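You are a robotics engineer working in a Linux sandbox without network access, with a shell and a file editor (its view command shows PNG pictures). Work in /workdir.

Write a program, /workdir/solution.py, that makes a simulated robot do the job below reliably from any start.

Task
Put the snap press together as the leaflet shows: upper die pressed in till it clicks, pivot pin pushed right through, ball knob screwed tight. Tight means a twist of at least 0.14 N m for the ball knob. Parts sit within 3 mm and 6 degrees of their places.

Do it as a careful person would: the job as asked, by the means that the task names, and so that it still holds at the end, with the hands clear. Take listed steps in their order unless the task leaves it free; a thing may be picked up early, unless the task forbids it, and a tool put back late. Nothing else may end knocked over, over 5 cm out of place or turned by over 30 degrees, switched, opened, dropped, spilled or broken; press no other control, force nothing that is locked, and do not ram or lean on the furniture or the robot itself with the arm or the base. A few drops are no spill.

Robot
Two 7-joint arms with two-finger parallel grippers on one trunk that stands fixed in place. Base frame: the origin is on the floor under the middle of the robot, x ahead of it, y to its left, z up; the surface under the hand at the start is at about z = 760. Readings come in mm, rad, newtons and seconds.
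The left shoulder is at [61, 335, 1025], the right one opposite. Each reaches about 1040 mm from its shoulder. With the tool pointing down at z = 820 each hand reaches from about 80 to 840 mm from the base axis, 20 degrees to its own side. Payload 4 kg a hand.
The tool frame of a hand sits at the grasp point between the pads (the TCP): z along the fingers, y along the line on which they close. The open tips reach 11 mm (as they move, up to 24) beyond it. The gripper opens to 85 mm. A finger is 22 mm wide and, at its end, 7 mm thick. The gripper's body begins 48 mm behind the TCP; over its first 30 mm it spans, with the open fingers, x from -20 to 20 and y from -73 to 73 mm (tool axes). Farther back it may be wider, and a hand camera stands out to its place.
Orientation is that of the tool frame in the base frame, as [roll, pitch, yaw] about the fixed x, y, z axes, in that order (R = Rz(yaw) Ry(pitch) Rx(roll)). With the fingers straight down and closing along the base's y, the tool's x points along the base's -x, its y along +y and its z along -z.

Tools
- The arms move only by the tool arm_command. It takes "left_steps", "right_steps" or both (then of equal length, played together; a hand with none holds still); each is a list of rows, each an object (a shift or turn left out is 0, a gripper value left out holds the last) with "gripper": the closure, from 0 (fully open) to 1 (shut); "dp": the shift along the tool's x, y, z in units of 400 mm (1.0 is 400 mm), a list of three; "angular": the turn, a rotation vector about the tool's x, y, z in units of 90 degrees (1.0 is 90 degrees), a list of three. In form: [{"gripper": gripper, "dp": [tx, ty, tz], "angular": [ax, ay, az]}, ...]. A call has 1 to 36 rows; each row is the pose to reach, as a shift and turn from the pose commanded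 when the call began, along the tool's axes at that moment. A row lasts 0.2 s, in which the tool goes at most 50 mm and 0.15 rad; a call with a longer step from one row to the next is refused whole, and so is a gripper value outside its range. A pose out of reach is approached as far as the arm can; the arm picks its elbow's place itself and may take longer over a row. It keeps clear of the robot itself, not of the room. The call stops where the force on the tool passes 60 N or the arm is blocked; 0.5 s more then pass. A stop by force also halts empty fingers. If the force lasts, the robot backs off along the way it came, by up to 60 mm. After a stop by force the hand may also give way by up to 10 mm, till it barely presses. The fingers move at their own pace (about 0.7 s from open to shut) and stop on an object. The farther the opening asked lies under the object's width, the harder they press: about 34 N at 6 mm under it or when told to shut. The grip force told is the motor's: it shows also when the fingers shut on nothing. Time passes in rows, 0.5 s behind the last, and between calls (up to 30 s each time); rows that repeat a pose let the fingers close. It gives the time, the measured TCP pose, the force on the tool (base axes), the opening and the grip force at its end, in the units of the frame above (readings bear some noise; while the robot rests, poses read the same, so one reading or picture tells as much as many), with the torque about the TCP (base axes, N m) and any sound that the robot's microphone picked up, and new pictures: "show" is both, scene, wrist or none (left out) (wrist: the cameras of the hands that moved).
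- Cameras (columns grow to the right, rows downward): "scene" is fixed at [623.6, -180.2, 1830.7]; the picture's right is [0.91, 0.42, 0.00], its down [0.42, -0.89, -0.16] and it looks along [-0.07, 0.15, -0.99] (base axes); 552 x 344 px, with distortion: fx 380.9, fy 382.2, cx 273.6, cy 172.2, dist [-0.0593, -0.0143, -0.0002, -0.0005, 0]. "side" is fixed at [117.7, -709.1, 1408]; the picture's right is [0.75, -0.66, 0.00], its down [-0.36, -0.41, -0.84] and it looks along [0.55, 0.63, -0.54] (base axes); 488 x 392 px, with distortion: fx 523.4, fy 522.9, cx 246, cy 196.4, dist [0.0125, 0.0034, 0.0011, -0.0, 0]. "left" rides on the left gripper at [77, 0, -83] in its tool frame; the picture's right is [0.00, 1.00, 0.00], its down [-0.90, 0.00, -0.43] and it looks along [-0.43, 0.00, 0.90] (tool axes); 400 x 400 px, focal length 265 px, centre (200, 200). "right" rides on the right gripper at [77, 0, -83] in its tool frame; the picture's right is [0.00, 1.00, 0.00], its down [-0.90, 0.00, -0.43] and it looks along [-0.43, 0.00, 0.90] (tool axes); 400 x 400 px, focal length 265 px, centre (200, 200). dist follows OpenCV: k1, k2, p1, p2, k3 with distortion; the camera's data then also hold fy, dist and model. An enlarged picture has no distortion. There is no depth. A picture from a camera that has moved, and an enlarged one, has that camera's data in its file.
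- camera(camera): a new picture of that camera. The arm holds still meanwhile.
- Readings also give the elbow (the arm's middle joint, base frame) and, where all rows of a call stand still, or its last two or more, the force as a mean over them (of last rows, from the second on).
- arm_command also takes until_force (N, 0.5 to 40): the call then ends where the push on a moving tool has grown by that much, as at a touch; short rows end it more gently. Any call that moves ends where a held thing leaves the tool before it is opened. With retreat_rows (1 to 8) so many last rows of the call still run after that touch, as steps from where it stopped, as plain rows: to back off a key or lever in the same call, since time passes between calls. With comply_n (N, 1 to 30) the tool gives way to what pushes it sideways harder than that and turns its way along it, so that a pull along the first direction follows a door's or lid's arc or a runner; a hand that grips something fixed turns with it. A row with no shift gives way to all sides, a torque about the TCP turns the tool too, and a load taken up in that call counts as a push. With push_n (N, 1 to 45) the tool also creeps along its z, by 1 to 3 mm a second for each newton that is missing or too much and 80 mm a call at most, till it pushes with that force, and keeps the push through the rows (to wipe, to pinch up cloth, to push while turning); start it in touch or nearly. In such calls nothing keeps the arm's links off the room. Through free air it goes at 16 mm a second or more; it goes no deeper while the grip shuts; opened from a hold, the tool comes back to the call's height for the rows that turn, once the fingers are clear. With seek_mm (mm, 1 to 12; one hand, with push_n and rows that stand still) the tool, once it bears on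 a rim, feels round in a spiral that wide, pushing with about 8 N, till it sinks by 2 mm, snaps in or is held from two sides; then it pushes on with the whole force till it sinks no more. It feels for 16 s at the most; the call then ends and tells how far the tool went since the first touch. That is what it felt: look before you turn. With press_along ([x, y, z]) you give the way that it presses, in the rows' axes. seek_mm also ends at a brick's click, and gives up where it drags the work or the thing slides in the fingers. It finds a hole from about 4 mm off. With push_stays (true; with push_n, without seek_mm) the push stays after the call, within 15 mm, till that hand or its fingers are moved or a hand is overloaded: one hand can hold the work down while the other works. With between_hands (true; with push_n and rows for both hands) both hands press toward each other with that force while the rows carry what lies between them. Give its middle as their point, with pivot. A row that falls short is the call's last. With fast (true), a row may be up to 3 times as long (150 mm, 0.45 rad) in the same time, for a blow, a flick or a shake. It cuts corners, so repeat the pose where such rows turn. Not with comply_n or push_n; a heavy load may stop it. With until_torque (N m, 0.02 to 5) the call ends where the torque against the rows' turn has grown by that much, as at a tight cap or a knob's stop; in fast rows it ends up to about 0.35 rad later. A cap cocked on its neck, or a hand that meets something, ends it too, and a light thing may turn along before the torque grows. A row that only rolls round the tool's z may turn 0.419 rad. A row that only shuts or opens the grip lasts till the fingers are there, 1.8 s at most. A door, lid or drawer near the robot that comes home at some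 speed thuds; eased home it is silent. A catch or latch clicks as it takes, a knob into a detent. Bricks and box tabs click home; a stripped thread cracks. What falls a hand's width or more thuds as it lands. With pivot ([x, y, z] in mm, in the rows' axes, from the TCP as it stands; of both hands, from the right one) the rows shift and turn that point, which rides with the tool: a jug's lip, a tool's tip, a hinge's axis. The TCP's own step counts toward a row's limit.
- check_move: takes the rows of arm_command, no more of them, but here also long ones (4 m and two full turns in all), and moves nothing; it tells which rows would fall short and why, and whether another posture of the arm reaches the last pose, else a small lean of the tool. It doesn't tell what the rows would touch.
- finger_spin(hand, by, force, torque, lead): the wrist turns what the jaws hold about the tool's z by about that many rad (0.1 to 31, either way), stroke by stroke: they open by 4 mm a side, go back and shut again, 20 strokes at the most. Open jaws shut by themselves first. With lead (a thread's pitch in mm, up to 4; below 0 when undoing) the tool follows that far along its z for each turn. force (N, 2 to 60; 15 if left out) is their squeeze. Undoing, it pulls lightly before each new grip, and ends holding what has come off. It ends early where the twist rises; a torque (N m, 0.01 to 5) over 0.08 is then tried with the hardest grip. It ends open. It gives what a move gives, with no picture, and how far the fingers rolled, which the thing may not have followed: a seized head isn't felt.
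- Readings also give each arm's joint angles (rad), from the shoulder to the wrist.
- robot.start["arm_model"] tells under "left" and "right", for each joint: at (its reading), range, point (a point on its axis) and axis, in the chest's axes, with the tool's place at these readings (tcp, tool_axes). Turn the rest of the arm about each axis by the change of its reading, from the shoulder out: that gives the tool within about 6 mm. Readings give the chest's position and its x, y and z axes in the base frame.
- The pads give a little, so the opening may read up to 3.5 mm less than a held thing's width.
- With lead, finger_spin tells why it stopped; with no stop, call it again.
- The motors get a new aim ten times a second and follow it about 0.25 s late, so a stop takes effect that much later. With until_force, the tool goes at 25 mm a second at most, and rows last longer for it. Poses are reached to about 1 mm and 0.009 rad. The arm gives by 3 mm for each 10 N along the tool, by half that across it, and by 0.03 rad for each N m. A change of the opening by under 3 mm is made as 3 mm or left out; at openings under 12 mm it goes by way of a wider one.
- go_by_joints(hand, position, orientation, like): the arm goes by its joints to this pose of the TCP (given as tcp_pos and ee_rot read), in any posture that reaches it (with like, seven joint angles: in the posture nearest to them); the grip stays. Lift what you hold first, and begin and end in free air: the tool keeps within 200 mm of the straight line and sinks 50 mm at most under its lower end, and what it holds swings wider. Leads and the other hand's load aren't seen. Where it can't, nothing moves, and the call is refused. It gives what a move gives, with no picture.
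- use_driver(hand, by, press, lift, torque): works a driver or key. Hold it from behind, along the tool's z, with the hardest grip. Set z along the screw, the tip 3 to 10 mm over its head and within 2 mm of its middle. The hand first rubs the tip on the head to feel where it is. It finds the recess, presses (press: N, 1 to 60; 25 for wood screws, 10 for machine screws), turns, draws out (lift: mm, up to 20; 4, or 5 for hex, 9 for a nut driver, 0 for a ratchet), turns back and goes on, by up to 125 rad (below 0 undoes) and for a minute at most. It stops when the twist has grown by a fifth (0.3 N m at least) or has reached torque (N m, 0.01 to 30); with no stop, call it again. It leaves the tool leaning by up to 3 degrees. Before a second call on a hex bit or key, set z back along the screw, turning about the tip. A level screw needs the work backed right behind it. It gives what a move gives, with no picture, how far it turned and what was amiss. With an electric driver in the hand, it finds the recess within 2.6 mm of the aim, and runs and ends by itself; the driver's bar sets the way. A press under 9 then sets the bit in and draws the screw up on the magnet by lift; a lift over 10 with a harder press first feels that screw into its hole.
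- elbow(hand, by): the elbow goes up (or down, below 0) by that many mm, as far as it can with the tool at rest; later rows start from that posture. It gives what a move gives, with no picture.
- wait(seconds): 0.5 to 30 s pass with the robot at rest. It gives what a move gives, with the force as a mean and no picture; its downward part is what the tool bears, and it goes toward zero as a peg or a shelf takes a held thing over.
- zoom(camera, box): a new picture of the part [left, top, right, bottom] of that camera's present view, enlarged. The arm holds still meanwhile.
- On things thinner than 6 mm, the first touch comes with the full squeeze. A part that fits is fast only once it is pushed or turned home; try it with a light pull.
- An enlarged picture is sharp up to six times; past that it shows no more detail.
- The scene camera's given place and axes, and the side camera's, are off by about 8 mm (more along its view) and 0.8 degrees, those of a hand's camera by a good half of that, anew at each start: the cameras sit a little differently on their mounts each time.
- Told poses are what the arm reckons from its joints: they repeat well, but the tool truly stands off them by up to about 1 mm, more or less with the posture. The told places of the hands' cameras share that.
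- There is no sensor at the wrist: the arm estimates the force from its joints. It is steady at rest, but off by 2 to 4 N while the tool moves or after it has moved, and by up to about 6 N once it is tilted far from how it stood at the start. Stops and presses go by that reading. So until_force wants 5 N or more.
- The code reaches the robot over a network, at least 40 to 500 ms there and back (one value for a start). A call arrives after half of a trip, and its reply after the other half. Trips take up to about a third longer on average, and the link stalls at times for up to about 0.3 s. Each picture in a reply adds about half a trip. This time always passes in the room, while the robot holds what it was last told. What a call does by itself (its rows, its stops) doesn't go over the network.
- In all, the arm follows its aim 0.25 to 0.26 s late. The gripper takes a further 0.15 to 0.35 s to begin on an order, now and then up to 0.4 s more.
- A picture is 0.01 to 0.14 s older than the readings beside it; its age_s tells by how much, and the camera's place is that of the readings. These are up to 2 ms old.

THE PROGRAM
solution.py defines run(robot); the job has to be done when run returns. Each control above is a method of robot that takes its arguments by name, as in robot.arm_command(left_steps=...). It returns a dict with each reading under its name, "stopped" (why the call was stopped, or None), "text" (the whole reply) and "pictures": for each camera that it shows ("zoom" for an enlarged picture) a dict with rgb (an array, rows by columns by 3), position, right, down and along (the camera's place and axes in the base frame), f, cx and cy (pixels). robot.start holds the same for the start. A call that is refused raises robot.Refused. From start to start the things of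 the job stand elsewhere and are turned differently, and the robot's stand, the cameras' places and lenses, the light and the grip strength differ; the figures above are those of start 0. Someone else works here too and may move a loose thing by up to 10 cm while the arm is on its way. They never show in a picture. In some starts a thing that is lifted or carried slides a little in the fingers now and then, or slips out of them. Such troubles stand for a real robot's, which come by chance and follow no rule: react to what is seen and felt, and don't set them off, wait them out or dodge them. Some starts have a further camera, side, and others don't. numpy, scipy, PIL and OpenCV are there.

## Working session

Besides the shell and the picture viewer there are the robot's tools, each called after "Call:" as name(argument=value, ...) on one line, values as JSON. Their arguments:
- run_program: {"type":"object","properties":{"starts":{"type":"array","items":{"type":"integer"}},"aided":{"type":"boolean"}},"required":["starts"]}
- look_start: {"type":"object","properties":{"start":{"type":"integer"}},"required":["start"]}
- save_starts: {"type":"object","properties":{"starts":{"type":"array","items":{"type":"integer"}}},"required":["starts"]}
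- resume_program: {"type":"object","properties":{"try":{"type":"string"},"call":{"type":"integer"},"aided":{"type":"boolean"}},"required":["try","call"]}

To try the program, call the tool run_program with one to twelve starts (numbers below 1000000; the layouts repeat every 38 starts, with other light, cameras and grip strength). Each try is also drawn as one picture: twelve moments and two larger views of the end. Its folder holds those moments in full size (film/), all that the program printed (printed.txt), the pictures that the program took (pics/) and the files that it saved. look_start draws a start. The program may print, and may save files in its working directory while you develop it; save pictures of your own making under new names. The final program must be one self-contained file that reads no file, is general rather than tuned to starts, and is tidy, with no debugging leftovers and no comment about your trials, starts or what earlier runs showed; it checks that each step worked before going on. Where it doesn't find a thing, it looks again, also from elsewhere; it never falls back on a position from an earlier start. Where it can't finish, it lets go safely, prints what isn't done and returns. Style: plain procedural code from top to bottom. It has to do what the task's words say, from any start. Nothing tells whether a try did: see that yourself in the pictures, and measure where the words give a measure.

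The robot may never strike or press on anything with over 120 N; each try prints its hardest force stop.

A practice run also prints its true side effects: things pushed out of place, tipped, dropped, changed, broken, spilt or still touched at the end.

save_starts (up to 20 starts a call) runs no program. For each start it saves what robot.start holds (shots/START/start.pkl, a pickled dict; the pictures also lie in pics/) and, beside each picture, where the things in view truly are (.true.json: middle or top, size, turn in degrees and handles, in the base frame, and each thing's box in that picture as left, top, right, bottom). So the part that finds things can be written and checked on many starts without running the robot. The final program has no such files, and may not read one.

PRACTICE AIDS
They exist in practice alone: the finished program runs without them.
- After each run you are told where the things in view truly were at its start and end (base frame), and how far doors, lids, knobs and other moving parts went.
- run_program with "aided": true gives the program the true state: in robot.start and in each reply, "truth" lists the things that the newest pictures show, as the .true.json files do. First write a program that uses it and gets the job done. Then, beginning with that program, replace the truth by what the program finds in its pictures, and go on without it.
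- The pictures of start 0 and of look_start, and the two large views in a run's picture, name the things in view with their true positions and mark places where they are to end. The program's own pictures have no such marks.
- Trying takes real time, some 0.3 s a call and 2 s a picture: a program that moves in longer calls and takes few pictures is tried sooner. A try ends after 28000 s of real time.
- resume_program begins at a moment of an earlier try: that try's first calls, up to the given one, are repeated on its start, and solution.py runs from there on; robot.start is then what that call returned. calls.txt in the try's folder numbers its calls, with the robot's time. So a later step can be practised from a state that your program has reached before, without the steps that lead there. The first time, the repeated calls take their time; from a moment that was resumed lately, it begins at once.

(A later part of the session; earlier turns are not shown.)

View /tmp/a.png

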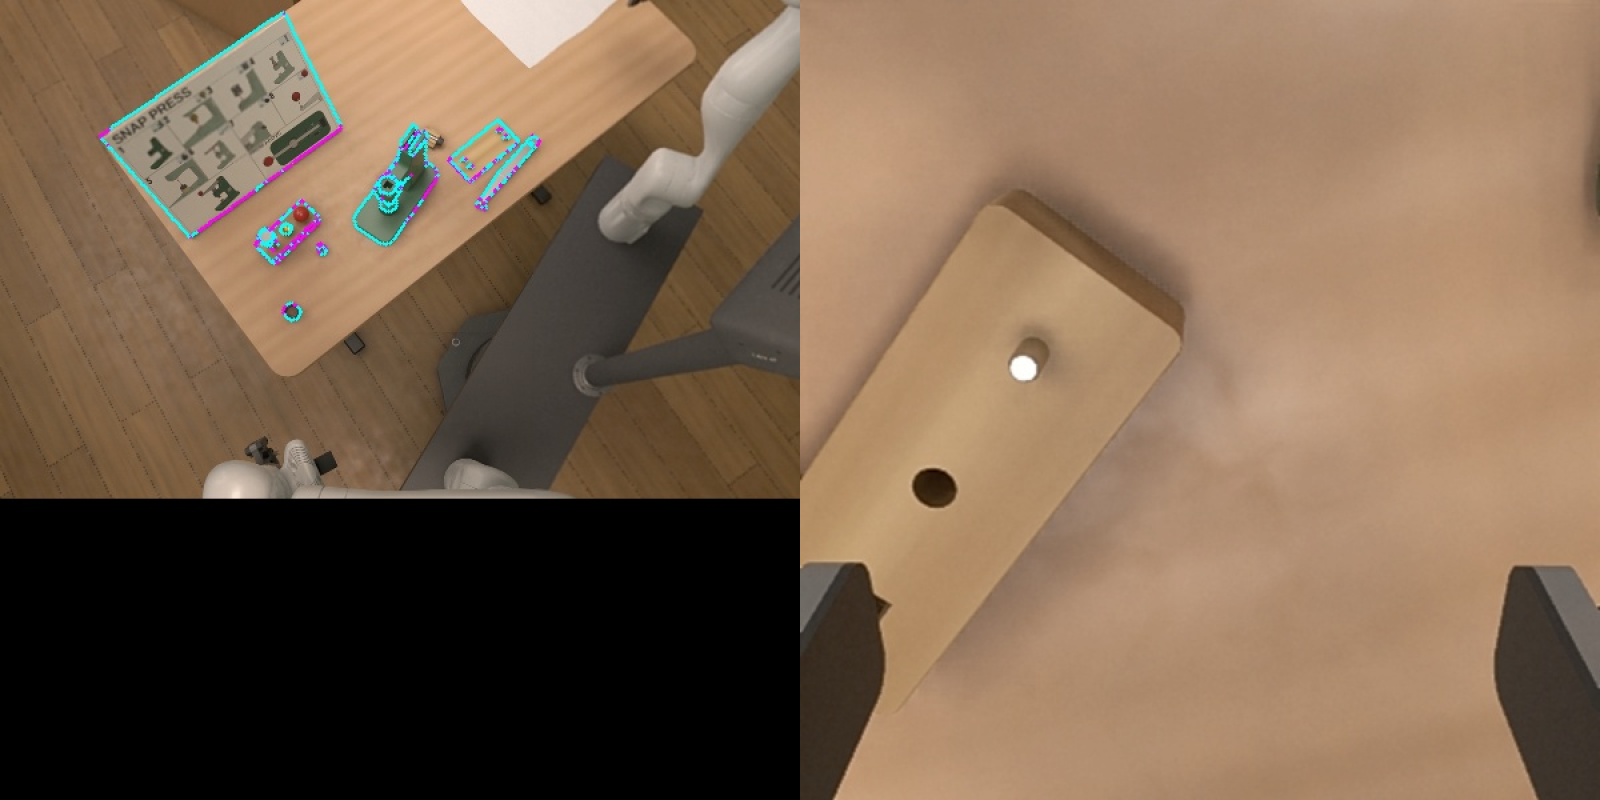

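```bash
cd /workdir; ls dev; wc -l dev/p*.py; cat dev/b.sh; cat dev/p2_arm.py
```

```text
D.pkl
an.py
b.sh
base0.py
c1.py
d2.py
d3.py
dbg.py
dims.py
e1.py
e2.py
e3.py
e4.py
ed.py
f2.py
feas.py
kin0.py
log.txt
m1.py
m2.py
m3.py
meas.py
mj.py
mk.sh
off.py
old25
old26
old29
old34
p1_shapes.py
p2_arm.py
p3a_take.py
p3b_see.py
p3c_find.py
p4_plan.py
p5_job.py
rect.py
t1.py
t2.py
t3.py
t4.py
t46.py
t5.py
x0.py
x0_old.py
x1.py
x10.py
x2.py
x3.py
x4.py
x5.py
x6.py
x7.py
x8.py
x9.py
xm.py
  213 dev/p1_shapes.py
  416 dev/p2_arm.py
  135 dev/p3a_take.py
  435 dev/p3b_see.py
  225 dev/p3c_find.py
  203 dev/p4_plan.py
  410 dev/p5_job.py
 2037 total
#!/bin/bash
# b.sh            : development build;  b.sh RUN CALL : build that resumes from runs/RUN/state_CALL.pkl;  b.sh final
cd /workdir/dev; F="p1_shapes.py p2_arm.py p3a_take.py p3b_see.py p3c_find.py p4_plan.py p5_job.py"
if [ "$1" = final ]; then cat $F > ../solution.py; exit; fi
cat $F dbg.py > ../solution.py
if [ -n "$1" ]; then echo "STATE = '$(base64 -w0 ../runs/$1/state_$2.pkl)'; CALL = $2" >> ../solution.py; fi
if [ -n "$3" ]; then cat $3 >> ../solution.py; fi
python3 -m pyflakes ../solution.py 2>/dev/null; python3 -c "exec(open('../solution.py').read())"
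# ---------------------------------------------------------------- the robot's body

CAMERA = shift(77, 0, -83) @ turn("y", -25.45) @ turn("z", 90)
SWIVELS = np.radians([-40, -20, 0, 15, 30, 45, 60, 72, 84])


def tip(width):
    """How far the fingertips reach beyond the TCP at this opening."""
    return np.sqrt(57 ** 2 - (width / 2 - 5.5) ** 2) - 33


def hand_balls(width):
    """The gripper as balls (x, y, z, radius) in the tool's axes."""
    y, z = width / 2, tip(width)
    knuckle, elbow = np.array([0, y + 23, z - 50]), np.array([0, 56 + width / 11, -66 - width / 4])
    finger = [(grid((-7.5, -2.5, 2.5, 7.5), y + 3.5, z - np.arange(3.5, 36, 5)), 3.5),
              (grid(0, y + 6.7, z - np.arange(11, 40, 6)), 7),
              (grid((-7, 7), y + np.array([7, 15, 23]), z - 46), 7.5),
              (np.linspace(knuckle, elbow, 4)[1:], 14)]
    finger += [(np.linspace((x, y + 7, z - 62), (x, 14, -76), 3), 8) for x in (-11.5, 11.5)]
    body = [(grid(0, (-22, 0, 22), (-69, -88)), 22), (circle(27, -112, 8), 14),
            (grid(0, 0, np.arange(-130, -260, -30)), 42), (grid(-42, (-5, 5), (-95, -112)), 17),
            (grid(82, (-4, 4), -99), 23), (grid(55, 0, -115), 12), (grid(60, (-30, 0, 30), -150), 25)]
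    parts = finger + [(points * (1, -1, 1), radius) for points, radius in finger] + body
    return np.vstack([np.c_[points, np.full(len(points), radius)] for points, radius in parts])


def part_balls(name, pose):
    """A part as small balls along the edges of its solids' boxes."""
    balls = []
    for piece in SHAPES[name]["solids"]:
        low, high = piece["low"], piece["high"]
        radius = min(high - low) / 2
        axes = [np.linspace(a + radius, b - radius, 1 + int((b - a - 1.5 * radius) // radius)) for a, b in zip(low, high)]
        centres = placed(pose, grid(*axes))
        balls.append(np.c_[centres, np.full(len(centres), radius * 1.2)])
    return np.vstack(balls)


def load_arm(model, chest):
    arm = {"at": np.array(model["at"]), "range": np.array(model["range"]), "axis": unit(np.array(model["axis"])),
           "point": np.array(model["point"]) + chest, "tool": shift(*(np.array(model["tcp"]) + chest))}
    arm["tool"][:3, :3] = Rotation.from_matrix(np.array(model["tool_axes"]).T).as_matrix()
    tool, points, axes = (value[0] for value in forward(arm, np.zeros(7)))
    arm.update(shoulder=points[1], lengths=np.diff(np.r_[points[[1, 3, 5], 2], tool[2, 3]]),
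               signs=axes.sum(1).round(), upright=tool[:3, :3])
    return arm


def forward(arm, angles):
    """Tool poses, and points and axes of the joints, for a stack of postures."""
    angles = np.atleast_2d(angles)
    pose = np.tile(np.eye(4), (len(angles), 1, 1))
    points, axes = [], []
    for point, axis, change in zip(arm["point"], arm["axis"], (angles - arm["at"]).T):
        points.append(pose[:, :3, :3] @ point + pose[:, :3, 3])
        axes.append(pose[:, :3, :3] @ axis)
        pose[:, :3, :3] = pose[:, :3, :3] @ Rotation.from_rotvec(change[:, None] * axis).as_matrix()
        pose[:, :3, 3] = points[-1] - pose[:, :3, :3] @ point
    return pose @ arm["tool"], np.stack(points, 1), np.stack(axes, 1)


def exact_postures(hand, poses, angles):
    """The postures next to the given ones that put the tool at the poses."""
    arm = arms[hand]
    for _ in range(12):
        tools, points, axes = forward(arm, angles)
        errors = np.c_[(poses[..., :3, 3] - tools[:, :3, 3]) / 300, rotation_of(poses @ inv(tools))]
        rates = np.concatenate([np.cross(axes, tools[:, None, :3, 3] - points) / 300, axes], 2)
        steps = (rates @ np.linalg.solve(rates.swapaxes(1, 2) @ rates + 1e-3 * np.eye(6), errors[..., None]))[..., 0]
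        angles = np.clip(angles + steps / np.maximum(1, 2 * abs(steps).max(1, keepdims=True)), *(arm["range"] + (0.04, -0.04)).T)
    return angles


def ball_joint(rotation):
    """Both ways to make a rotation from turns about z, y and z."""
    first = np.arctan2(rotation[..., 1, 2], rotation[..., 0, 2])
    second = np.arccos(np.clip(rotation[..., 2, 2], -1, 1))
    third = np.arctan2(rotation[..., 2, 1], -rotation[..., 2, 0])
    other = [first - np.copysign(np.pi, first), -second, third - np.copysign(np.pi, third)]
    return np.stack([first, second, third], -1), np.stack(other, -1)


def all_postures(hand, poses):
    """For each pose: angles [..., swivel, branch, 7], elbows, wrist, and whether it is in reach."""
    arm = arms[hand]
    upper, fore, last = arm["lengths"]
    wrist = (poses[..., :3, 3] - last * poses[..., :3, 2])[..., None, :]
    span = norm(wrist - arm["shoulder"], axis=-1, keepdims=True)
    along = (wrist - arm["shoulder"]) / span
    sideways = unit(np.cross(UP, along))
    out = np.cos(SWIVELS)[:, None] * np.cross(along, sideways) + SIDE[hand] * np.sin(SWIVELS)[:, None] * sideways
    cosine = np.clip((upper ** 2 + span ** 2 - fore ** 2) / (2 * upper * span), -0.9999, 0.9999)
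    u = cosine * along + np.sqrt(1 - cosine ** 2) * out
    elbow = arm["shoulder"] + upper * u
    v = unit(wrist - elbow)
    hinge = np.cross(out, along)
    shoulders = ball_joint(np.stack([np.cross(hinge, u), hinge, u], -1))
    wrists = ball_joint(np.stack([np.cross(hinge, v), hinge, v], -2) @ (poses[..., None, :3, :3] @ arm["upright"].T))
    bend = np.radians(degrees_between(u, v))[..., None]
    angles = np.stack([np.concatenate([s, bend, w], -1) for s in shoulders for w in wrists], -2)
    return angles * arm["signs"], elbow, wrist, span[..., 0, 0] < upper + fore - 6


def arm_balls(hand, elbow, wrist):
    """Upper arm and forearm as balls, with some room to spare."""
    shoulder = arms[hand]["shoulder"]
    centres = [shoulder + (elbow - shoulder) * t for t in (0.4, 0.55, 0.7, 0.85)]
    centres += [elbow + (wrist - elbow) * t for t in (0, 0.2, 0.4, 0.6, 0.8, 1)]
    return np.stack(centres, -2), np.array([62.0] * 5 + [56.0] * 5)


def tool_balls(hand):
    """The gripper as it is now, with what it holds."""
    balls = hand_balls(opening(hand))
    return np.r_[balls, part_balls(*held[hand][:2])] if hand in held else balls


def body_balls(hand, angles, balls):
    tools, points, _ = forward(arms[hand], angles)
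    centres, radii = arm_balls(hand, points[:, 3], points[:, 5])
    return np.concatenate([centres, placed(tools, balls[:, :3])], 1), np.r_[radii, balls[:, 3]]


def room_gap(centres, radii, obstacles, far=40.0):
    """The least gap between each set of balls and the table or the obstacles."""
    points = centres.reshape(-1, 3)
    radii = np.broadcast_to(radii, centres.shape[:-1]).ravel()
    gaps = np.minimum(points[:, 2] - TABLE - radii, far)
    for name, pose in obstacles.items():
        box = corners(name, pose)
        near = np.flatnonzero(points[:, 2] - radii - far < box[:, 2].max())
        near = near[np.maximum(box.min(0) - points[near], points[near] - box.max(0)).max(1) < radii[near] + far]
        local = placed(inv(pose), points[near])
        for piece in SHAPES[name]["solids"] if len(near) else ():
            close = np.maximum(piece["low"] - local, local - piece["high"]).max(1) - radii[near] < gaps[near]
            index = near[close]
            depth = (local[close] @ piece["normals"].T - piece["reach"]).max(1)
            gaps[index] = np.minimum(gaps[index], depth - radii[index])
    return gaps.reshape(centres.shape[:-1]).min(-1)


def ball_gap(centres, radii, others, far=40.0):
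    """The least gap between each set of balls and some other balls (x, y, z, radius)."""
    points = centres.reshape(-1, 3)
    radii = np.broadcast_to(radii, centres.shape[:-1]).ravel()
    gaps = np.full(len(points), far)
    for group in (others[others[:, 3] < 12], others[others[:, 3] >= 12]):
        if len(group):
            low, high = (group[:, :3] - group[:, 3:]).min(0), (group[:, :3] + group[:, 3:]).max(0)
            near = np.flatnonzero(np.maximum(low - points, points - high).max(1) < radii + far)
            gaps[near] = np.minimum(gaps[near], (cdist(points[near], group[:, :3]) - group[:, 3]).min(1) - radii[near])
    return gaps.reshape(centres.shape[:-1]).min(-1)


def robot_balls(hand, other_angles=None):
    """What this hand's arm must keep clear of: the trunk's post, both arms' feet and the other arm."""
    feet = [np.c_[grid(*arms[side]["shoulder"][:2], np.arange(780, 1050, 60)), np.full(5, 58)] for side in HANDS]
    post = np.c_[grid(0, 0, np.arange(780, 1700, 50)), np.full(19, 55)]
    other = OTHER[hand]
    centres, radii = body_balls(other, posture(other) if other_angles is None else other_angles, tool_balls(other))
    return np.vstack(feet + [post, np.c_[centres[0], radii]])


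def wrist_share(poses, elbow, wrist):
    """The largest share of an upright load's moment that a motor of the wrist has to bear."""
    tool_z, forearm = poses[..., None, :3, 2], unit(wrist - elbow)
    axes = np.stack([forearm, unit(np.cross(forearm, tool_z))])
    return abs((axes * np.cross(tool_z, UP)).sum(-1)).max(0)


def best_postures(hand, paths, obstacles, others, heavy=False):
    """For each path of tool poses, its easiest first posture and that one's strain (inf if there is none)."""
    angles, elbow, wrist, in_reach = all_postures(hand, paths)
    low, high = arms[hand]["range"].T
    margin = np.minimum(angles - low, high - angles).min(-1)
    centres, radii = arm_balls(hand, elbow, wrist)
    gap = np.minimum(room_gap(centres, radii, obstacles), ball_gap(centres, radii, others))[..., None]
    strain = (np.maximum(0, 0.5 - margin) * 4 + np.maximum(0, 0.6 - abs(angles[..., 5])) * 4
              + np.maximum(0, 0.75 - angles[..., 3]) * 4 + np.maximum(0, 30 - gap) / 30
              + 0.3 * abs(SWIVELS - 0.3)[:, None] + 0.3 * (angles[..., 1] < 0))
    strain += heavy * 100 * np.maximum(0, wrist_share(paths, elbow, wrist) - 0.5)[..., None]
    strain[(margin < 0.12) | (gap < 0) | ~in_reach[..., None, None]] = np.inf
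    jumps = abs(np.diff(angles, axis=1)).max(-1).max(1, initial=0)
    strain = np.where(jumps < 1.2, strain.max(1) + 0.5 * jumps, np.inf).reshape(len(paths), -1)
    first = angles[:, 0].reshape(len(paths), -1, 7)
    pick = (strain + 0.06 * abs(first - posture(hand)).sum(-1)).argmin(1)
    rows = np.arange(len(paths))
    return first[rows, pick], strain[rows, pick]


# ---------------------------------------------------------------- readings and moves

def call(control, **arguments):
    """Use a control of the robot; note its readings and sounds, and whether a hand has lost its part."""
    reply = getattr(link["robot"], control)(**arguments)
    link.update({key: value for key, value in reply.items() if key.startswith(HANDS)})
    link["heard"] += "".join(line for line in reply["text"].splitlines() if line.startswith("heard"))
    for hand, (name, carried, width) in list(held.items()):
        if opening(hand) < max(width - 5, 3):
            del held[hand]
            things[name] = shift(*middle_of(name, tool(hand) @ carried)[:2]) @ laid(name, LEVEL)
            raise Setback(f"the {name} slipped out of the fingers")
    return reply


def tool(hand):
    pose = shift(*link[hand + "_tcp_pos"])
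    pose[:3, :3] = Rotation.from_euler("xyz", link[hand + "_ee_rot"]).as_matrix()
    return pose


def posture(hand):
    return np.array(link[hand + "_joint angles"])


def opening(hand):
    return link[hand + "_opening"]


def force(hand):
    return np.array(link[hand + "_ft_force"])


def torque(hand):
    return np.array(link[hand + "_wrist_torque"])


def row(change):
    return {"dp": list(change[:3, 3] / 400), "angular": list(rotation_of(change) * 2 / np.pi)}


def jaws(width):
    return {"gripper": float(np.clip(1 - width / 85, 0, 1))}


def follow(hand, changes, **options):
    """Move the tool through poses given in its own axes, one in each row."""
    return call("arm_command", **{hand + "_steps": [row(change) for change in changes]}, **options)


def glide(hand, goal, step, **options):
    """Move the tool straight to the goal, by about step mm a row."""
    change = inv(tool(hand)) @ goal
    way, angle = change[:3, 3], rotation_of(change)
    count = int(np.clip(np.ceil(max(norm(way) / step, norm(angle) / min(0.09, step / 100))), 1, 36))
    return follow(hand, [shift(*way * t) @ spin(angle * t) for t in np.arange(1, count + 1) / count], **options)


def short_of(hand, goal):
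    return norm(tool(hand)[:3, 3] - goal[:3, 3])


def settle(hand, goal, within=2.0):
    """Move straight to the goal through free air, and correct till the tool is there."""
    for _ in range(5):
        if glide(hand, goal, 10)["stopped"]:
            raise Setback(f"the {hand} arm was stopped on its way")
        if short_of(hand, goal) < within and norm(rotation_of(inv(goal) @ tool(hand))) < within / 50:
            return
    if short_of(hand, goal) > within + 3:
        raise Setback(f"the {hand} arm fell short")


def ease(hand, goal, step, limit=8):
    """Move straight to the goal till something resists; gives how far short of it the tool is."""
    for _ in range(4):
        before = short_of(hand, goal)
        if not glide(hand, goal, step, until_force=limit)["stopped"] or not 1.5 < short_of(hand, goal) < before - 3:
            break
    return short_of(hand, goal)


def set_jaws(hand, width):
    call("arm_command", **{hand + "_steps": [jaws(width)] * 2})
    return opening(hand)


def fall_risk(hand, angles, goal):
    """How badly the held part would fare if it fell from these postures: from high up, askew, or near the table's edge."""
    name, carried, _ = held[hand]
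    poses = forward(arms[hand], np.vstack([angles, goal]))[0] @ carried
    height = placed(poses, corners(name, LEVEL))[..., 2].min(1) - TABLE
    borders = ConvexHull(link["places"]).equations
    outside = np.maximum(0, (poses[:, :2, 3] @ borders[:, :2].T + borders[:, 2]).max(1))
    return (height / 40 + outside / 25 + degrees_between(poses[:, 2, :3], poses[-1, 2, :3]) / 50)[:-1]


def low_postures(hand, start, goal, count=70):
    """Postures between start and goal that have the held part just over the table, as upright as it is at the goal."""
    carried, balls = held[hand][1], tool_balls(hand)
    shares = chance.uniform(-0.15, 1.15, (count, 1)).clip(0, 1)
    angles = start + shares * (goal - start)
    first, last = forward(arms[hand], [start, goal])[0] @ carried
    parts = forward(arms[hand], angles)[0] @ carried
    ups = parts[:, :3, :3] @ last[2, :3]
    righting = unit(np.cross(ups, UP) + 1e-9) * np.radians(degrees_between(ups, np.array(UP)))[:, None]
    parts[:, :3, :3] = Rotation.from_rotvec(righting).as_matrix() @ parts[:, :3, :3]
    parts[:, :3, 3] = first[:3, 3] + shares * (last - first)[:3, 3] + chance.normal(0, 55, (count, 3))
    tools = parts @ inv(carried)
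    tools[:, 2, 3] += TABLE + 28 + chance.exponential(25, count) - (placed(tools, balls[:, :3])[..., 2] - balls[:, 3]).min(1)
    return exact_postures(hand, tools, angles)


def find_way(hand, start, goal, obstacles):
    """Postures from start to goal between which the arm can swing freely, or None. A part is carried low."""
    balls, others = tool_balls(hand), robot_balls(hand)

    def gaps(angles):
        centres, radii = body_balls(hand, angles, balls)
        return np.minimum(room_gap(centres, radii, obstacles), ball_gap(centres, radii, others))

    ends = np.array([start, goal])
    end_gaps = gaps(ends)

    def free(angles):
        away = abs(angles[:, None] - ends).max(-1)
        return gaps(angles) >= np.minimum(24, (end_gaps - 2 + 40 * away).min(1))

    retreats = [raised(pose, up) @ shift(z=-back) for pose in forward(arms[hand], ends)[0]
                for up, back in ((25, 0), (70, 0), (0, 70), (160, 30), (280, 0))]
    nodes = np.vstack([exact_postures(hand, np.array(retreats), np.repeat(ends, 5, 0)),
                       start + chance.random((70, 1)) * (goal - start) + chance.normal(0, 0.45, (70, 7)),
                       low_postures(hand, start, goal) if hand in held else ends[:0]])
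    nodes = np.clip(nodes, *(arms[hand]["range"] + (0.1, -0.1)).T)
    nodes = np.r_[ends, nodes[free(nodes)]]
    weights = (1.5, 1.5, 1, 1, 0.6, 0.6, 0.3)
    lengths = cdist(nodes * weights, nodes * weights) + 0.1
    if hand in held:
        risks = fall_risk(hand, ((nodes + nodes[:, None]) / 2).reshape(-1, 7), goal).reshape(lengths.shape)
        lengths *= 1 + np.maximum(0, (4 * risks + risks.diagonal() + risks.diagonal()[:, None]) / 6)
    cleared = set()
    for _ in range(1500):
        before = dijkstra(lengths, indices=1, return_predecessors=True)[1]
        if before[0] < 0:
            break
        way = [0]
        while way[-1] != 1:
            way.append(before[way[-1]])
        for a, b in zip(way, way[1:]):
            if (a, b) not in cleared:
                line = np.linspace(nodes[a], nodes[b], 3 + int(norm((nodes[a] - nodes[b]) * weights) / 0.04))
                if not (free(line[2::5]).all() and free(line).all()):
                    lengths[a, b] = lengths[b, a] = 0
                    break
                cleared.add((a, b))
        else:
            return nodes[way]
    return None


def short_swings(hand, start, goal):
    """Ends of swings so short that the tool's way in each is nearly straight, and slow if it holds a part."""
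    middle = (start + goal) / 2
    a, b, c = forward(arms[hand], [start, middle, goal])[0][:, :3, 3]
    if norm(b - (a + c) / 2) < 18 and abs(goal - start).max() < 1.6 and (hand not in held or norm(c - a) < 70):
        return [goal]
    return short_swings(hand, start, middle) + short_swings(hand, middle, goal)


def travel(hand, pose, angles):
    """Bring the tool to a pose in free air, in the given posture, round all that is in the way."""
    goal = exact_postures(hand, pose, angles)[0]
    for _ in range(4):
        way = find_way(hand, posture(hand), goal, scene())
        if way is None:
            continue
        stops = [stop for a, b in zip(way, way[1:]) for stop in short_swings(hand, a, b)]
        poses = list(forward(arms[hand], stops)[0][:-1]) + [pose]
        try:
            for stop, there in zip(stops, poses):
                reply = call("go_by_joints", hand=hand, position=list(there[:3, 3]), like=list(stop),
                             orientation=list(Rotation.from_matrix(there[:3, :3]).as_euler("xyz")))
                if reply["stopped"]:
                    break
            else:
                return True
        except link["robot"].Refused:
            continue
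    return False


def rate_paths(hand, paths, bodies, obstacles, least, others, heavy=False):
    """Cost (inf if it can't be done) and first posture for each path of tool poses; bodies has the tool's balls at each pose."""
    cost, angles = np.full(len(paths), np.inf), np.zeros((len(paths), 7))
    good = np.flatnonzero(all_postures(hand, paths)[3].all(1))
    gap = np.full(len(paths), np.inf)
    for k, balls in enumerate(bodies):
        centres = placed(paths[good, k], balls[:, :3])
        gap[good] = np.minimum(gap[good], room_gap(centres, balls[:, 3], obstacles, least + 6))
        gap[good] = np.minimum(gap[good], ball_gap(centres, balls[:, 3], others, least + 6))
        good = good[gap[good] > least]
    if len(good):
        angles[good], strain = best_postures(hand, paths[good], obstacles, others, heavy)
        cost[good] = strain + np.maximum(0, least + 5 - gap[good]) / 3
    return cost, angles


def go_to_best(hand, poses, extra):
    """Travel to the easiest of these poses and open the jaws, if empty, out of the camera's way; gives whether it got to one."""
    balls = tool_balls(hand) if hand in held else hand_balls(85)
    cost, angles = rate_paths(hand, poses[:, None], [balls], scene(), 18, robot_balls(hand))
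    cost = cost + extra + 0.1 * abs(angles - posture(hand)).sum(1)
    there = any(travel(hand, poses[best], angles[best]) for best in np.argsort(cost)[:3] if np.isfinite(cost[best]))
    if there and hand not in held and opening(hand) < 80:
        set_jaws(hand, 85)
    return there


def wake(robot):
    link.update(robot.start, robot=robot, heard="")
    for hand in HANDS:
        arms[hand] = load_arm(robot.start["arm_model"][hand], np.array(robot.start["chest position"]))
    eyes.update({camera: np.eye(4) for camera in robot.start["pictures"]})
```

```bash
cd /workdir; cat dev/p5_job.py
```

```text
# ---------------------------------------------------------------- handling the parts

TIGHT = 0.2                # N m; the knob needs 0.14, and the reading is rough


def go(hand, pose, angles):
    if not travel(hand, pose, angles):
        raise Setback(f"the {hand} arm found no way")


def close_on(hand, name, width):
    """Shut the jaws; they must come to rest at the part's width."""
    if abs(set_jaws(hand, 0) - width) > 3.5:
        set_jaws(hand, width + SPARE)
        settle(hand, tool(hand) @ BACK)
        raise Setback(f"the fingers missed the {name}")


def reach_in(hand, name, goal):
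    """Bring the open fingers along their own line round the part."""
    settle(hand, goal @ shift(z=-32), 0.5)
    if ease(hand, goal, 4, 10) > 2.5:
        settle(hand, tool(hand) @ BACK)
        raise Setback(f"the fingers met something on their way to the {name}")
    settle(hand, goal, 0.5)


def let_go(hand):
    _, _, width = held.pop(hand)
    set_jaws(hand, width + SPARE)
    settle(hand, tool(hand) @ BACK)


def press(hand, way, newtons, move=LEVEL, **options):
    return follow(hand, [move] * 8, push_n=newtons, press_along=list(np.array(way, float) @ tool(hand)[:3, :3]), **options)


def hold_down(hand, spots, newtons, others):
    """Press straight down on one of the spots with shut fingertips, and stay so; gives whether the hand could get there."""
    cost, path, angles = plan_touch(hand, spots, others, heavy=newtons > 20)
    if np.isinf(cost):
        return False
    set_jaws(hand, 0)
    go(hand, path[0], angles)
    settle(hand, path[1], 0.5)
    unloaded = force(hand)
    press(hand, (0, 0, -1), newtons, push_stays=True)
    sideways = (force(hand) - unloaded) * (1, 1, 0)
    press(hand, (0, 0, -1), newtons, shift(*sideways / 3 @ tool(hand)[:3, :3]), push_stays=True)
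    return True


def put_down(hand, onward=None):
    """Lay the held part on a free spot of the table."""
    park(OTHER[hand])
    cost, path, angles = plan_rest(hand, onward)
    if np.isinf(cost):
        raise Setback(f"there is no place to lay the {held[hand][0]} down")
    go(hand, path[0], angles)
    ease(hand, raised(path[1], -1), 4)
    name, carried, _ = held[hand]
    things[name] = tool(hand) @ carried
    let_go(hand)


def steady_rest(hand):
    """A lever that lies askew between its rest's posts may be wedged there: hold the rest down with this hand."""
    if "rest" not in things:
        return False
    lever = inv(things["rest"]) @ things["lever"]
    if not (5 < lowest("lever", lever) < 12 and 2.5 < abs(heading(lever)) < 177.5):
        return False
    others = robot_balls(hand)
    others = np.r_[others, part_balls("lever", things["lever"])]
    spots = [things["rest"] @ shift(*spot) for spot in grid((-30, 0, 30), (-24, 24), 11)]
    return hold_down(hand, spots, 10, np.r_[others, others + (0, 0, LIFTS["lever"], 0)])


def fetch(name, onward, relay):
    """Pick the part up in a grip that leads on into the press."""
    for _, hand, grip, path, angles in plan_fetch(name, things[name], onward, relay)[:4]:
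        park(OTHER[hand])
        set_jaws(hand, grip["width"] + SPARE)
        if travel(hand, path[0], angles):
            break
    else:
        raise Setback(f"no hand can take the {name} where it is")
    pose = last_look(hand, name)
    path = pose @ inv(things[name]) @ path
    reach_in(hand, name, path[2])
    steadied = name == "lever" and steady_rest(OTHER[hand])
    close_on(hand, name, grip["width"])
    del things[name]
    held[hand] = name, inv(path[2]) @ pose, grip["width"]
    glide(hand, path[3], 4)
    if steadied:
        settle(OTHER[hand], raised(tool(OTHER[hand]), LIFTS[name]) @ BACK)
        park(OTHER[hand])
    glide(hand, path[-1], 8)


def hand_over(hand, give, give_angles, grip, take, take_angles):
    """Pass the held part to the other hand."""
    other, name = OTHER[hand], held[hand][0]
    go(hand, give, give_angles)
    set_jaws(other, grip["width"] + SPARE)
    go(other, tool(hand) @ held[hand][1] @ take @ BACK, take_angles)
    views = [shoot(camera, corners(name, tool(hand) @ held[hand][1]), 15) for camera in (hand, other)]
    if not measure_held(hand, views):
        raise Setback(f"the {name} doesn't show in the hand as it should")
    pose = as_told(views[1], tool(hand) @ held[hand][1])
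    reach_in(other, name, pose @ take)
    close_on(other, name, grip["width"])
    held[other] = name, inv(take), grip["width"]
    let_go(hand)


def bring(name):
    """Get the part to just before its seat, by way of the other hand or the table if need be; gives the hand that has it."""
    onward = onward_costs(name)
    relay = min(costs.min() for costs in onward.values()) + RELAY
    for _ in range(6):
        if not held:
            locate(name)
            fetch(name, onward, relay)
        hand = next(iter(held))
        park(OTHER[hand])
        cost, path, angles = plan_seat(hand, name, present_grip(hand))
        if meeting := plan_meeting(hand, onward, min(cost, relay)):
            hand_over(hand, *meeting)
        elif cost < relay:
            go(hand, path[0], angles)
            settle(hand, path[2])
            return hand
        else:
            put_down(hand, onward)
            relay += 3 * RELAY
    raise Setback(f"the hands can't bring the {name} to the press")


def line_up(hand, name):
    """Measure the held part against the press with both hands' cameras; gives whether that worked."""
    points = np.r_[corners(name, tool(hand) @ held[hand][1]), corners(name, before_seat(name, WAYS[name][2]))]
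    fork = placed(things["frame"], grid((60, 115), (-20, 20), (190, 255)))
    views = []
    for target in (points, fork if name == "lever" else points):
        views += filter(None, [look(target, 22, views, **CLOSE_UP, hands=[OTHER[hand]])])
    park(OTHER[hand])
    return measure_held(hand, [shoot(hand, points, 22)] + views)


def aim(hand, distance, offset=LEVEL):
    """The tool's pose that has the held part so far before its seat, and off by an offset in the seat's axes."""
    name, carried, _ = held[hand]
    seat = before_seat(name, distance)
    angle = heading(inv(seat) @ tool(hand) @ carried)
    if name in ("ram", "lever"):
        angle = 360 / len(TURNS[name]) * round(angle * len(TURNS[name]) / 360)
    return seat @ offset @ turn("z", angle) @ inv(carried)


def feel_in(hand, name, offset=LEVEL):
    """Ease the held part into its seat, trying in a spiral if it meets the rim; gives whether it got there."""
    _, wait, clear, inside, end = WAYS[name]
    settle(hand, aim(hand, wait, offset), 0.4)
    if ease(hand, aim(hand, clear, offset), 3) > 2:
        return False
    square = name == "ram"
    for k in range(12 if square else 7):
        around = offset @ shift(*turn("z", 137.5 * k)[:3, 0] * k ** 0.5 * (0.35 if square else 0.65))
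        around = around @ turn("z", square * ((k + 1) % 3 - 1) * (1.5 + k / 6))
        settle(hand, aim(hand, clear, around), 0.25)
        if ease(hand, aim(hand, inside, around), 1, 8 + square * k / 2) < 1.8:
            return ease(hand, aim(hand, end - 0.7, around), 2, 8 + square * 4) < 2.5
    return False


def seat_lever(hand, name):
    """Lower the lever into the fork clear of the back stop, then slide it back."""
    if not feel_in(hand, name, shift(x=-3.5)):
        return False
    settle(hand, aim(hand, 0.4, shift(x=-3.5)), 0.4)
    settle(hand, aim(hand, 0.3), 0.25)
    return True


def frame_given(hand):
    """How far along the pin the frame's fork shows from its place, in this hand's camera."""
    name, carried, _ = held[hand]
    view = shoot(hand, corners(name, before_seat(name, 0)), 35)
    pose = refined("frame", things["frame"], [view], {**scene(), name: tool(hand) @ carried}, np.array([0.8, 3, 0.5, 1, 0.1, 0.2]))
    return placed(inv(things["frame"]) @ as_told(view, pose), [PIVOT])[0, 1]


def push_pin(hand, name):
    """Push the pin through in stages; the frame would give way if it missed a hole, so look after each."""
    settle(hand, aim(hand, WAYS[name][1]), 0.25)
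    ease(hand, aim(hand, WAYS[name][2]), 1.5)
    at_rest = frame_given(hand)
    for distance in (WAYS[name][3], 22, 9):
        if ease(hand, aim(hand, distance), 1.5) > 2 or frame_given(hand) - at_rest > 2.5:
            return False
    return ease(hand, aim(hand, -0.5), 1.5) < 2


def snap_in(hand, name):
    """Hold the ram down with the other hand, and press the upper die up into it till it clicks."""
    other = OTHER[hand]
    if not hold_down(other, [things["frame"] @ shift(z=FORK_FLOOR + 3)], 40, robot_balls(other)):
        return False
    link["heard"] = ""
    if feel_in(hand, name):
        for newtons in (12, 17, 22, 26, 30, 35):
            if "snap" in link["heard"] or tool(hand)[2, 3] > aim(hand, -2.5)[2, 3] or press(hand, UP, newtons)["stopped"]:
                break
        press(hand, UP, 2)
    settle(other, raised(tool(other), 45))
    return "snap" in link["heard"] and "pop" not in link["heard"]


def off_place(name, pose):
    """How far, in mm, the ends of a part's axis are from their places; the lever may swing sideways in its fork."""
    ends = corners(name, LEVEL) * ((1, 0, 0) if name == "lever" else UP)
    errors = placed(inv(before_seat(name, 0)) @ pose, ends) - ends
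    return norm(errors * ((1, 0, 0.3) if name == "lever" else 1), axis=1).max()


def check(name, hand=None):
    """Measure where a part sits in the press, beginning with this hand's camera; gives how far along its axis it stands out."""
    expected = scene()[name]
    views = [shoot(hand, corners(name, expected), 25)] if hand else []
    for count in (2, 4):
        for _ in range(count - len(views)):
            views += filter(None, [look(corners(name, expected), 25, views, **CLOSE_UP)])
        pose = measure(name, expected, expected, FORKED if name == "lever" else SEATED, views) if views else None
        if pose is not None and off_place(name, pose) < LIMITS[name]:
            fitted[name] = inv(things["frame"]) @ pose
            return (inv(before_seat(name, 0)) @ pose)[2, 3]
    del fitted[name]
    if pose is not None:
        things[name] = pose
    raise Setback(f"the {name} isn't in its place")


def set_in(hand, name):
    """Line the held part up with its seat, set it in and let go."""
    step = {"upper die": snap_in, "lever": seat_lever, "pin": push_pin}.get(name, feel_in)
    for _ in range(3):
        if line_up(hand, name) and step(hand, name):
            return let_go(hand)
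        settle(hand, aim(hand, WAYS[name][1]))
    raise Setback(f"the {name} didn't go in")


def put_in(name):
    """Find a part, bring it to the press, set it in and see that it sits."""
    for hand in [hand for hand in held if held[hand][0] != name]:
        put_down(hand)
    hand = bring(name)
    try:
        set_in(hand, name)
    except Setback:
        if hand in held:
            ease(hand, aim(hand, WAYS[name][1]), 3)
            raise
        things.pop(name, None)
        for side in HANDS:
            back_off(side)
    fitted[name] = inv(things["frame"]) @ before_seat(name, WAYS[name][4] * (name == "knob"))
    check(name, hand)


def push_pin_home():
    """See that the pin is right through; push on its head with a fingertip if it isn't."""
    for allowed in (1.2, 1.6, 2, 2.4):
        if (out := check("pin")) < allowed:
            return
        spot = before_seat("pin", out + 3) @ shift(z=12)
        cost, path, angles, hand = easiest((*plan_touch(hand, [spot], robot_balls(hand, arms[OTHER[hand]]["parked"])), hand) for hand in HANDS)
        if np.isfinite(cost):
            park(OTHER[hand])
            set_jaws(hand, 0)
            go(hand, path[0], angles)
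            settle(hand, path[1], 0.5)
            ease(hand, shift(*things["frame"][:3, 1] * (out + 4.5)) @ path[1], 1)
            settle(hand, path[0])
            fitted["pin"] = SEATS["pin"]
    raise Setback("the pin isn't right through")


def stroke(hand, start, grip, degrees, squeeze):
    """Swing the open jaws back to start, shut them on the knob, turn it and open them; gives the twist that it bore at the end."""
    def arc(first, last):
        return [row(inv(tool(hand)) @ start @ inv(grip["pose"]) @ turn("z", -angle) @ shift(z=-angle / 150) @ grip["pose"])
                for angle in np.linspace(first, last, 2 + int(abs(last - first) / 7.6))[1:]]

    back = arc(heading(start @ inv(tool(hand))), 0)
    reply = call("arm_command", **{hand + "_steps": back + [{**back[-1], **jaws(grip["width"] - squeeze)}] * 2 + arc(0, degrees)})
    loaded, width = torque(hand), opening(hand)
    set_jaws(hand, grip["width"] + SPARE)
    if reply["stopped"] or abs(width - grip["width"]) > 3.5:
        raise Setback("the fingers lost the knob")
    borne, along = loaded - torque(hand), tool(hand)[:3, 2]
    return min(borne[2], borne @ along / along[2])


def turn_knob(squeeze):
    """Bring the lever to the middle of its fork, and screw the knob down till the fingers slip on it; gives whether it is tight."""
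    cost, path, angles, hand, grip = easiest((*plan_strokes(hand, grip), hand, grip) for hand in HANDS for grip in GRIPS["knob"])
    if np.isinf(cost):
        raise Setback("no hand can turn the knob")
    park(OTHER[hand])
    set_jaws(hand, grip["width"] + SPARE)
    go(hand, path[0], angles)
    start = shift(*last_look(hand, "knob")[:2, 3] - before_seat("knob", 3)[:2, 3]) @ path[1]
    reach_in(hand, "knob", start)
    close_on(hand, "knob", grip["width"])
    start = shift(*-things["frame"][:3, 1] * fitted["knob"][1, 3]) @ start
    settle(hand, start, 0.4)
    set_jaws(hand, grip["width"] + SPARE)
    fitted.update(lever=SEATS["lever"], knob=raised(SEATS["knob"], 2))
    firm = 0
    for _ in range(36):
        firm = (firm + 1) * (stroke(hand, start, grip, 20 if firm else 90, squeeze) > TIGHT)
        if firm == 3:
            break
    settle(hand, tool(hand) @ BACK)
    return check("knob", hand) < 2.5 and firm == 3


def finish():
    """Screw the knob tight, and see that this has neither worked the pin out nor left the lever askew."""
    push_pin_home()
    for squeeze, aside in ((4.5, 1.6), (6, 2.2), (9, 2.8)):
        tight = turn_knob(squeeze)
        push_pin_home()
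        if tight and abs(fitted["knob"][1, 3]) < aside:
            return
    raise Setback("the knob isn't tight")


def back_off(hand):
    """Draw the hand away if it stands close to anything."""
    balls, poses = tool_balls(hand), np.array([tool(hand), tool(hand) @ BACK, raised(tool(hand), 55)])
    here, behind, _ = room_gap(placed(poses, balls[:, :3]), balls[:, 3], scene())
    if here < 12:
        ease(hand, poses[1 if behind > here else 2], 5, 12)


def frame_stands():
    """Measure the frame anew from two sides; gives whether it is about where it was."""
    views, pose = [], things["frame"]
    for _ in range(2):
        views += filter(None, [look(corners("frame", pose)[::5], 30, views, (300, 380), (35, 50, 65))])
        if not views:
            return False
        pose = refined("frame", pose, views, scene(fitted), STANDING / 2)
    if borne_out("frame", {**scene(), "frame": pose}, views)[0] < 0.55:
        return False
    things["frame"] = pose
    return True


def recover():
    """After a setback, get the hands clear and see whether the frame and its newest part still stand as they did."""
    for hand in HANDS:
        back_off(hand)
    if not frame_stands():
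        find_frame(clear_overview())
        frame_stands()
    if fitted:
        check(list(fitted)[-1])


def next_step():
    if "places" not in link:
        return "bearings"
    return next((name for name in SEATS if name not in fitted), "tightening")


def run(robot):
    wake(robot)
    setbacks, shaken, done = [], False, False
    while not done and setbacks.count(step := next_step()) < 7:
        try:
            if step == "bearings":
                get_bearings()
            elif shaken:
                shaken = False
                recover()
            elif step == "tightening":
                finish()
                done = True
            else:
                put_in(step)
        except (Setback, robot.Refused) as trouble:
            print(f"{step}: {trouble}")
            setbacks.append(step)
            shaken = step != "bearings"
    for hand in HANDS:
        try:
            if hand in held:
                put_down(hand)
            park(hand)
        except (Setback, robot.Refused) as trouble:
            print(trouble)
    missing = [name for name in SEATS if name not in fitted]
    print("The press is put together." if done else f"Not done: {', '.join(missing + ['tightening the knob'])}.")
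```

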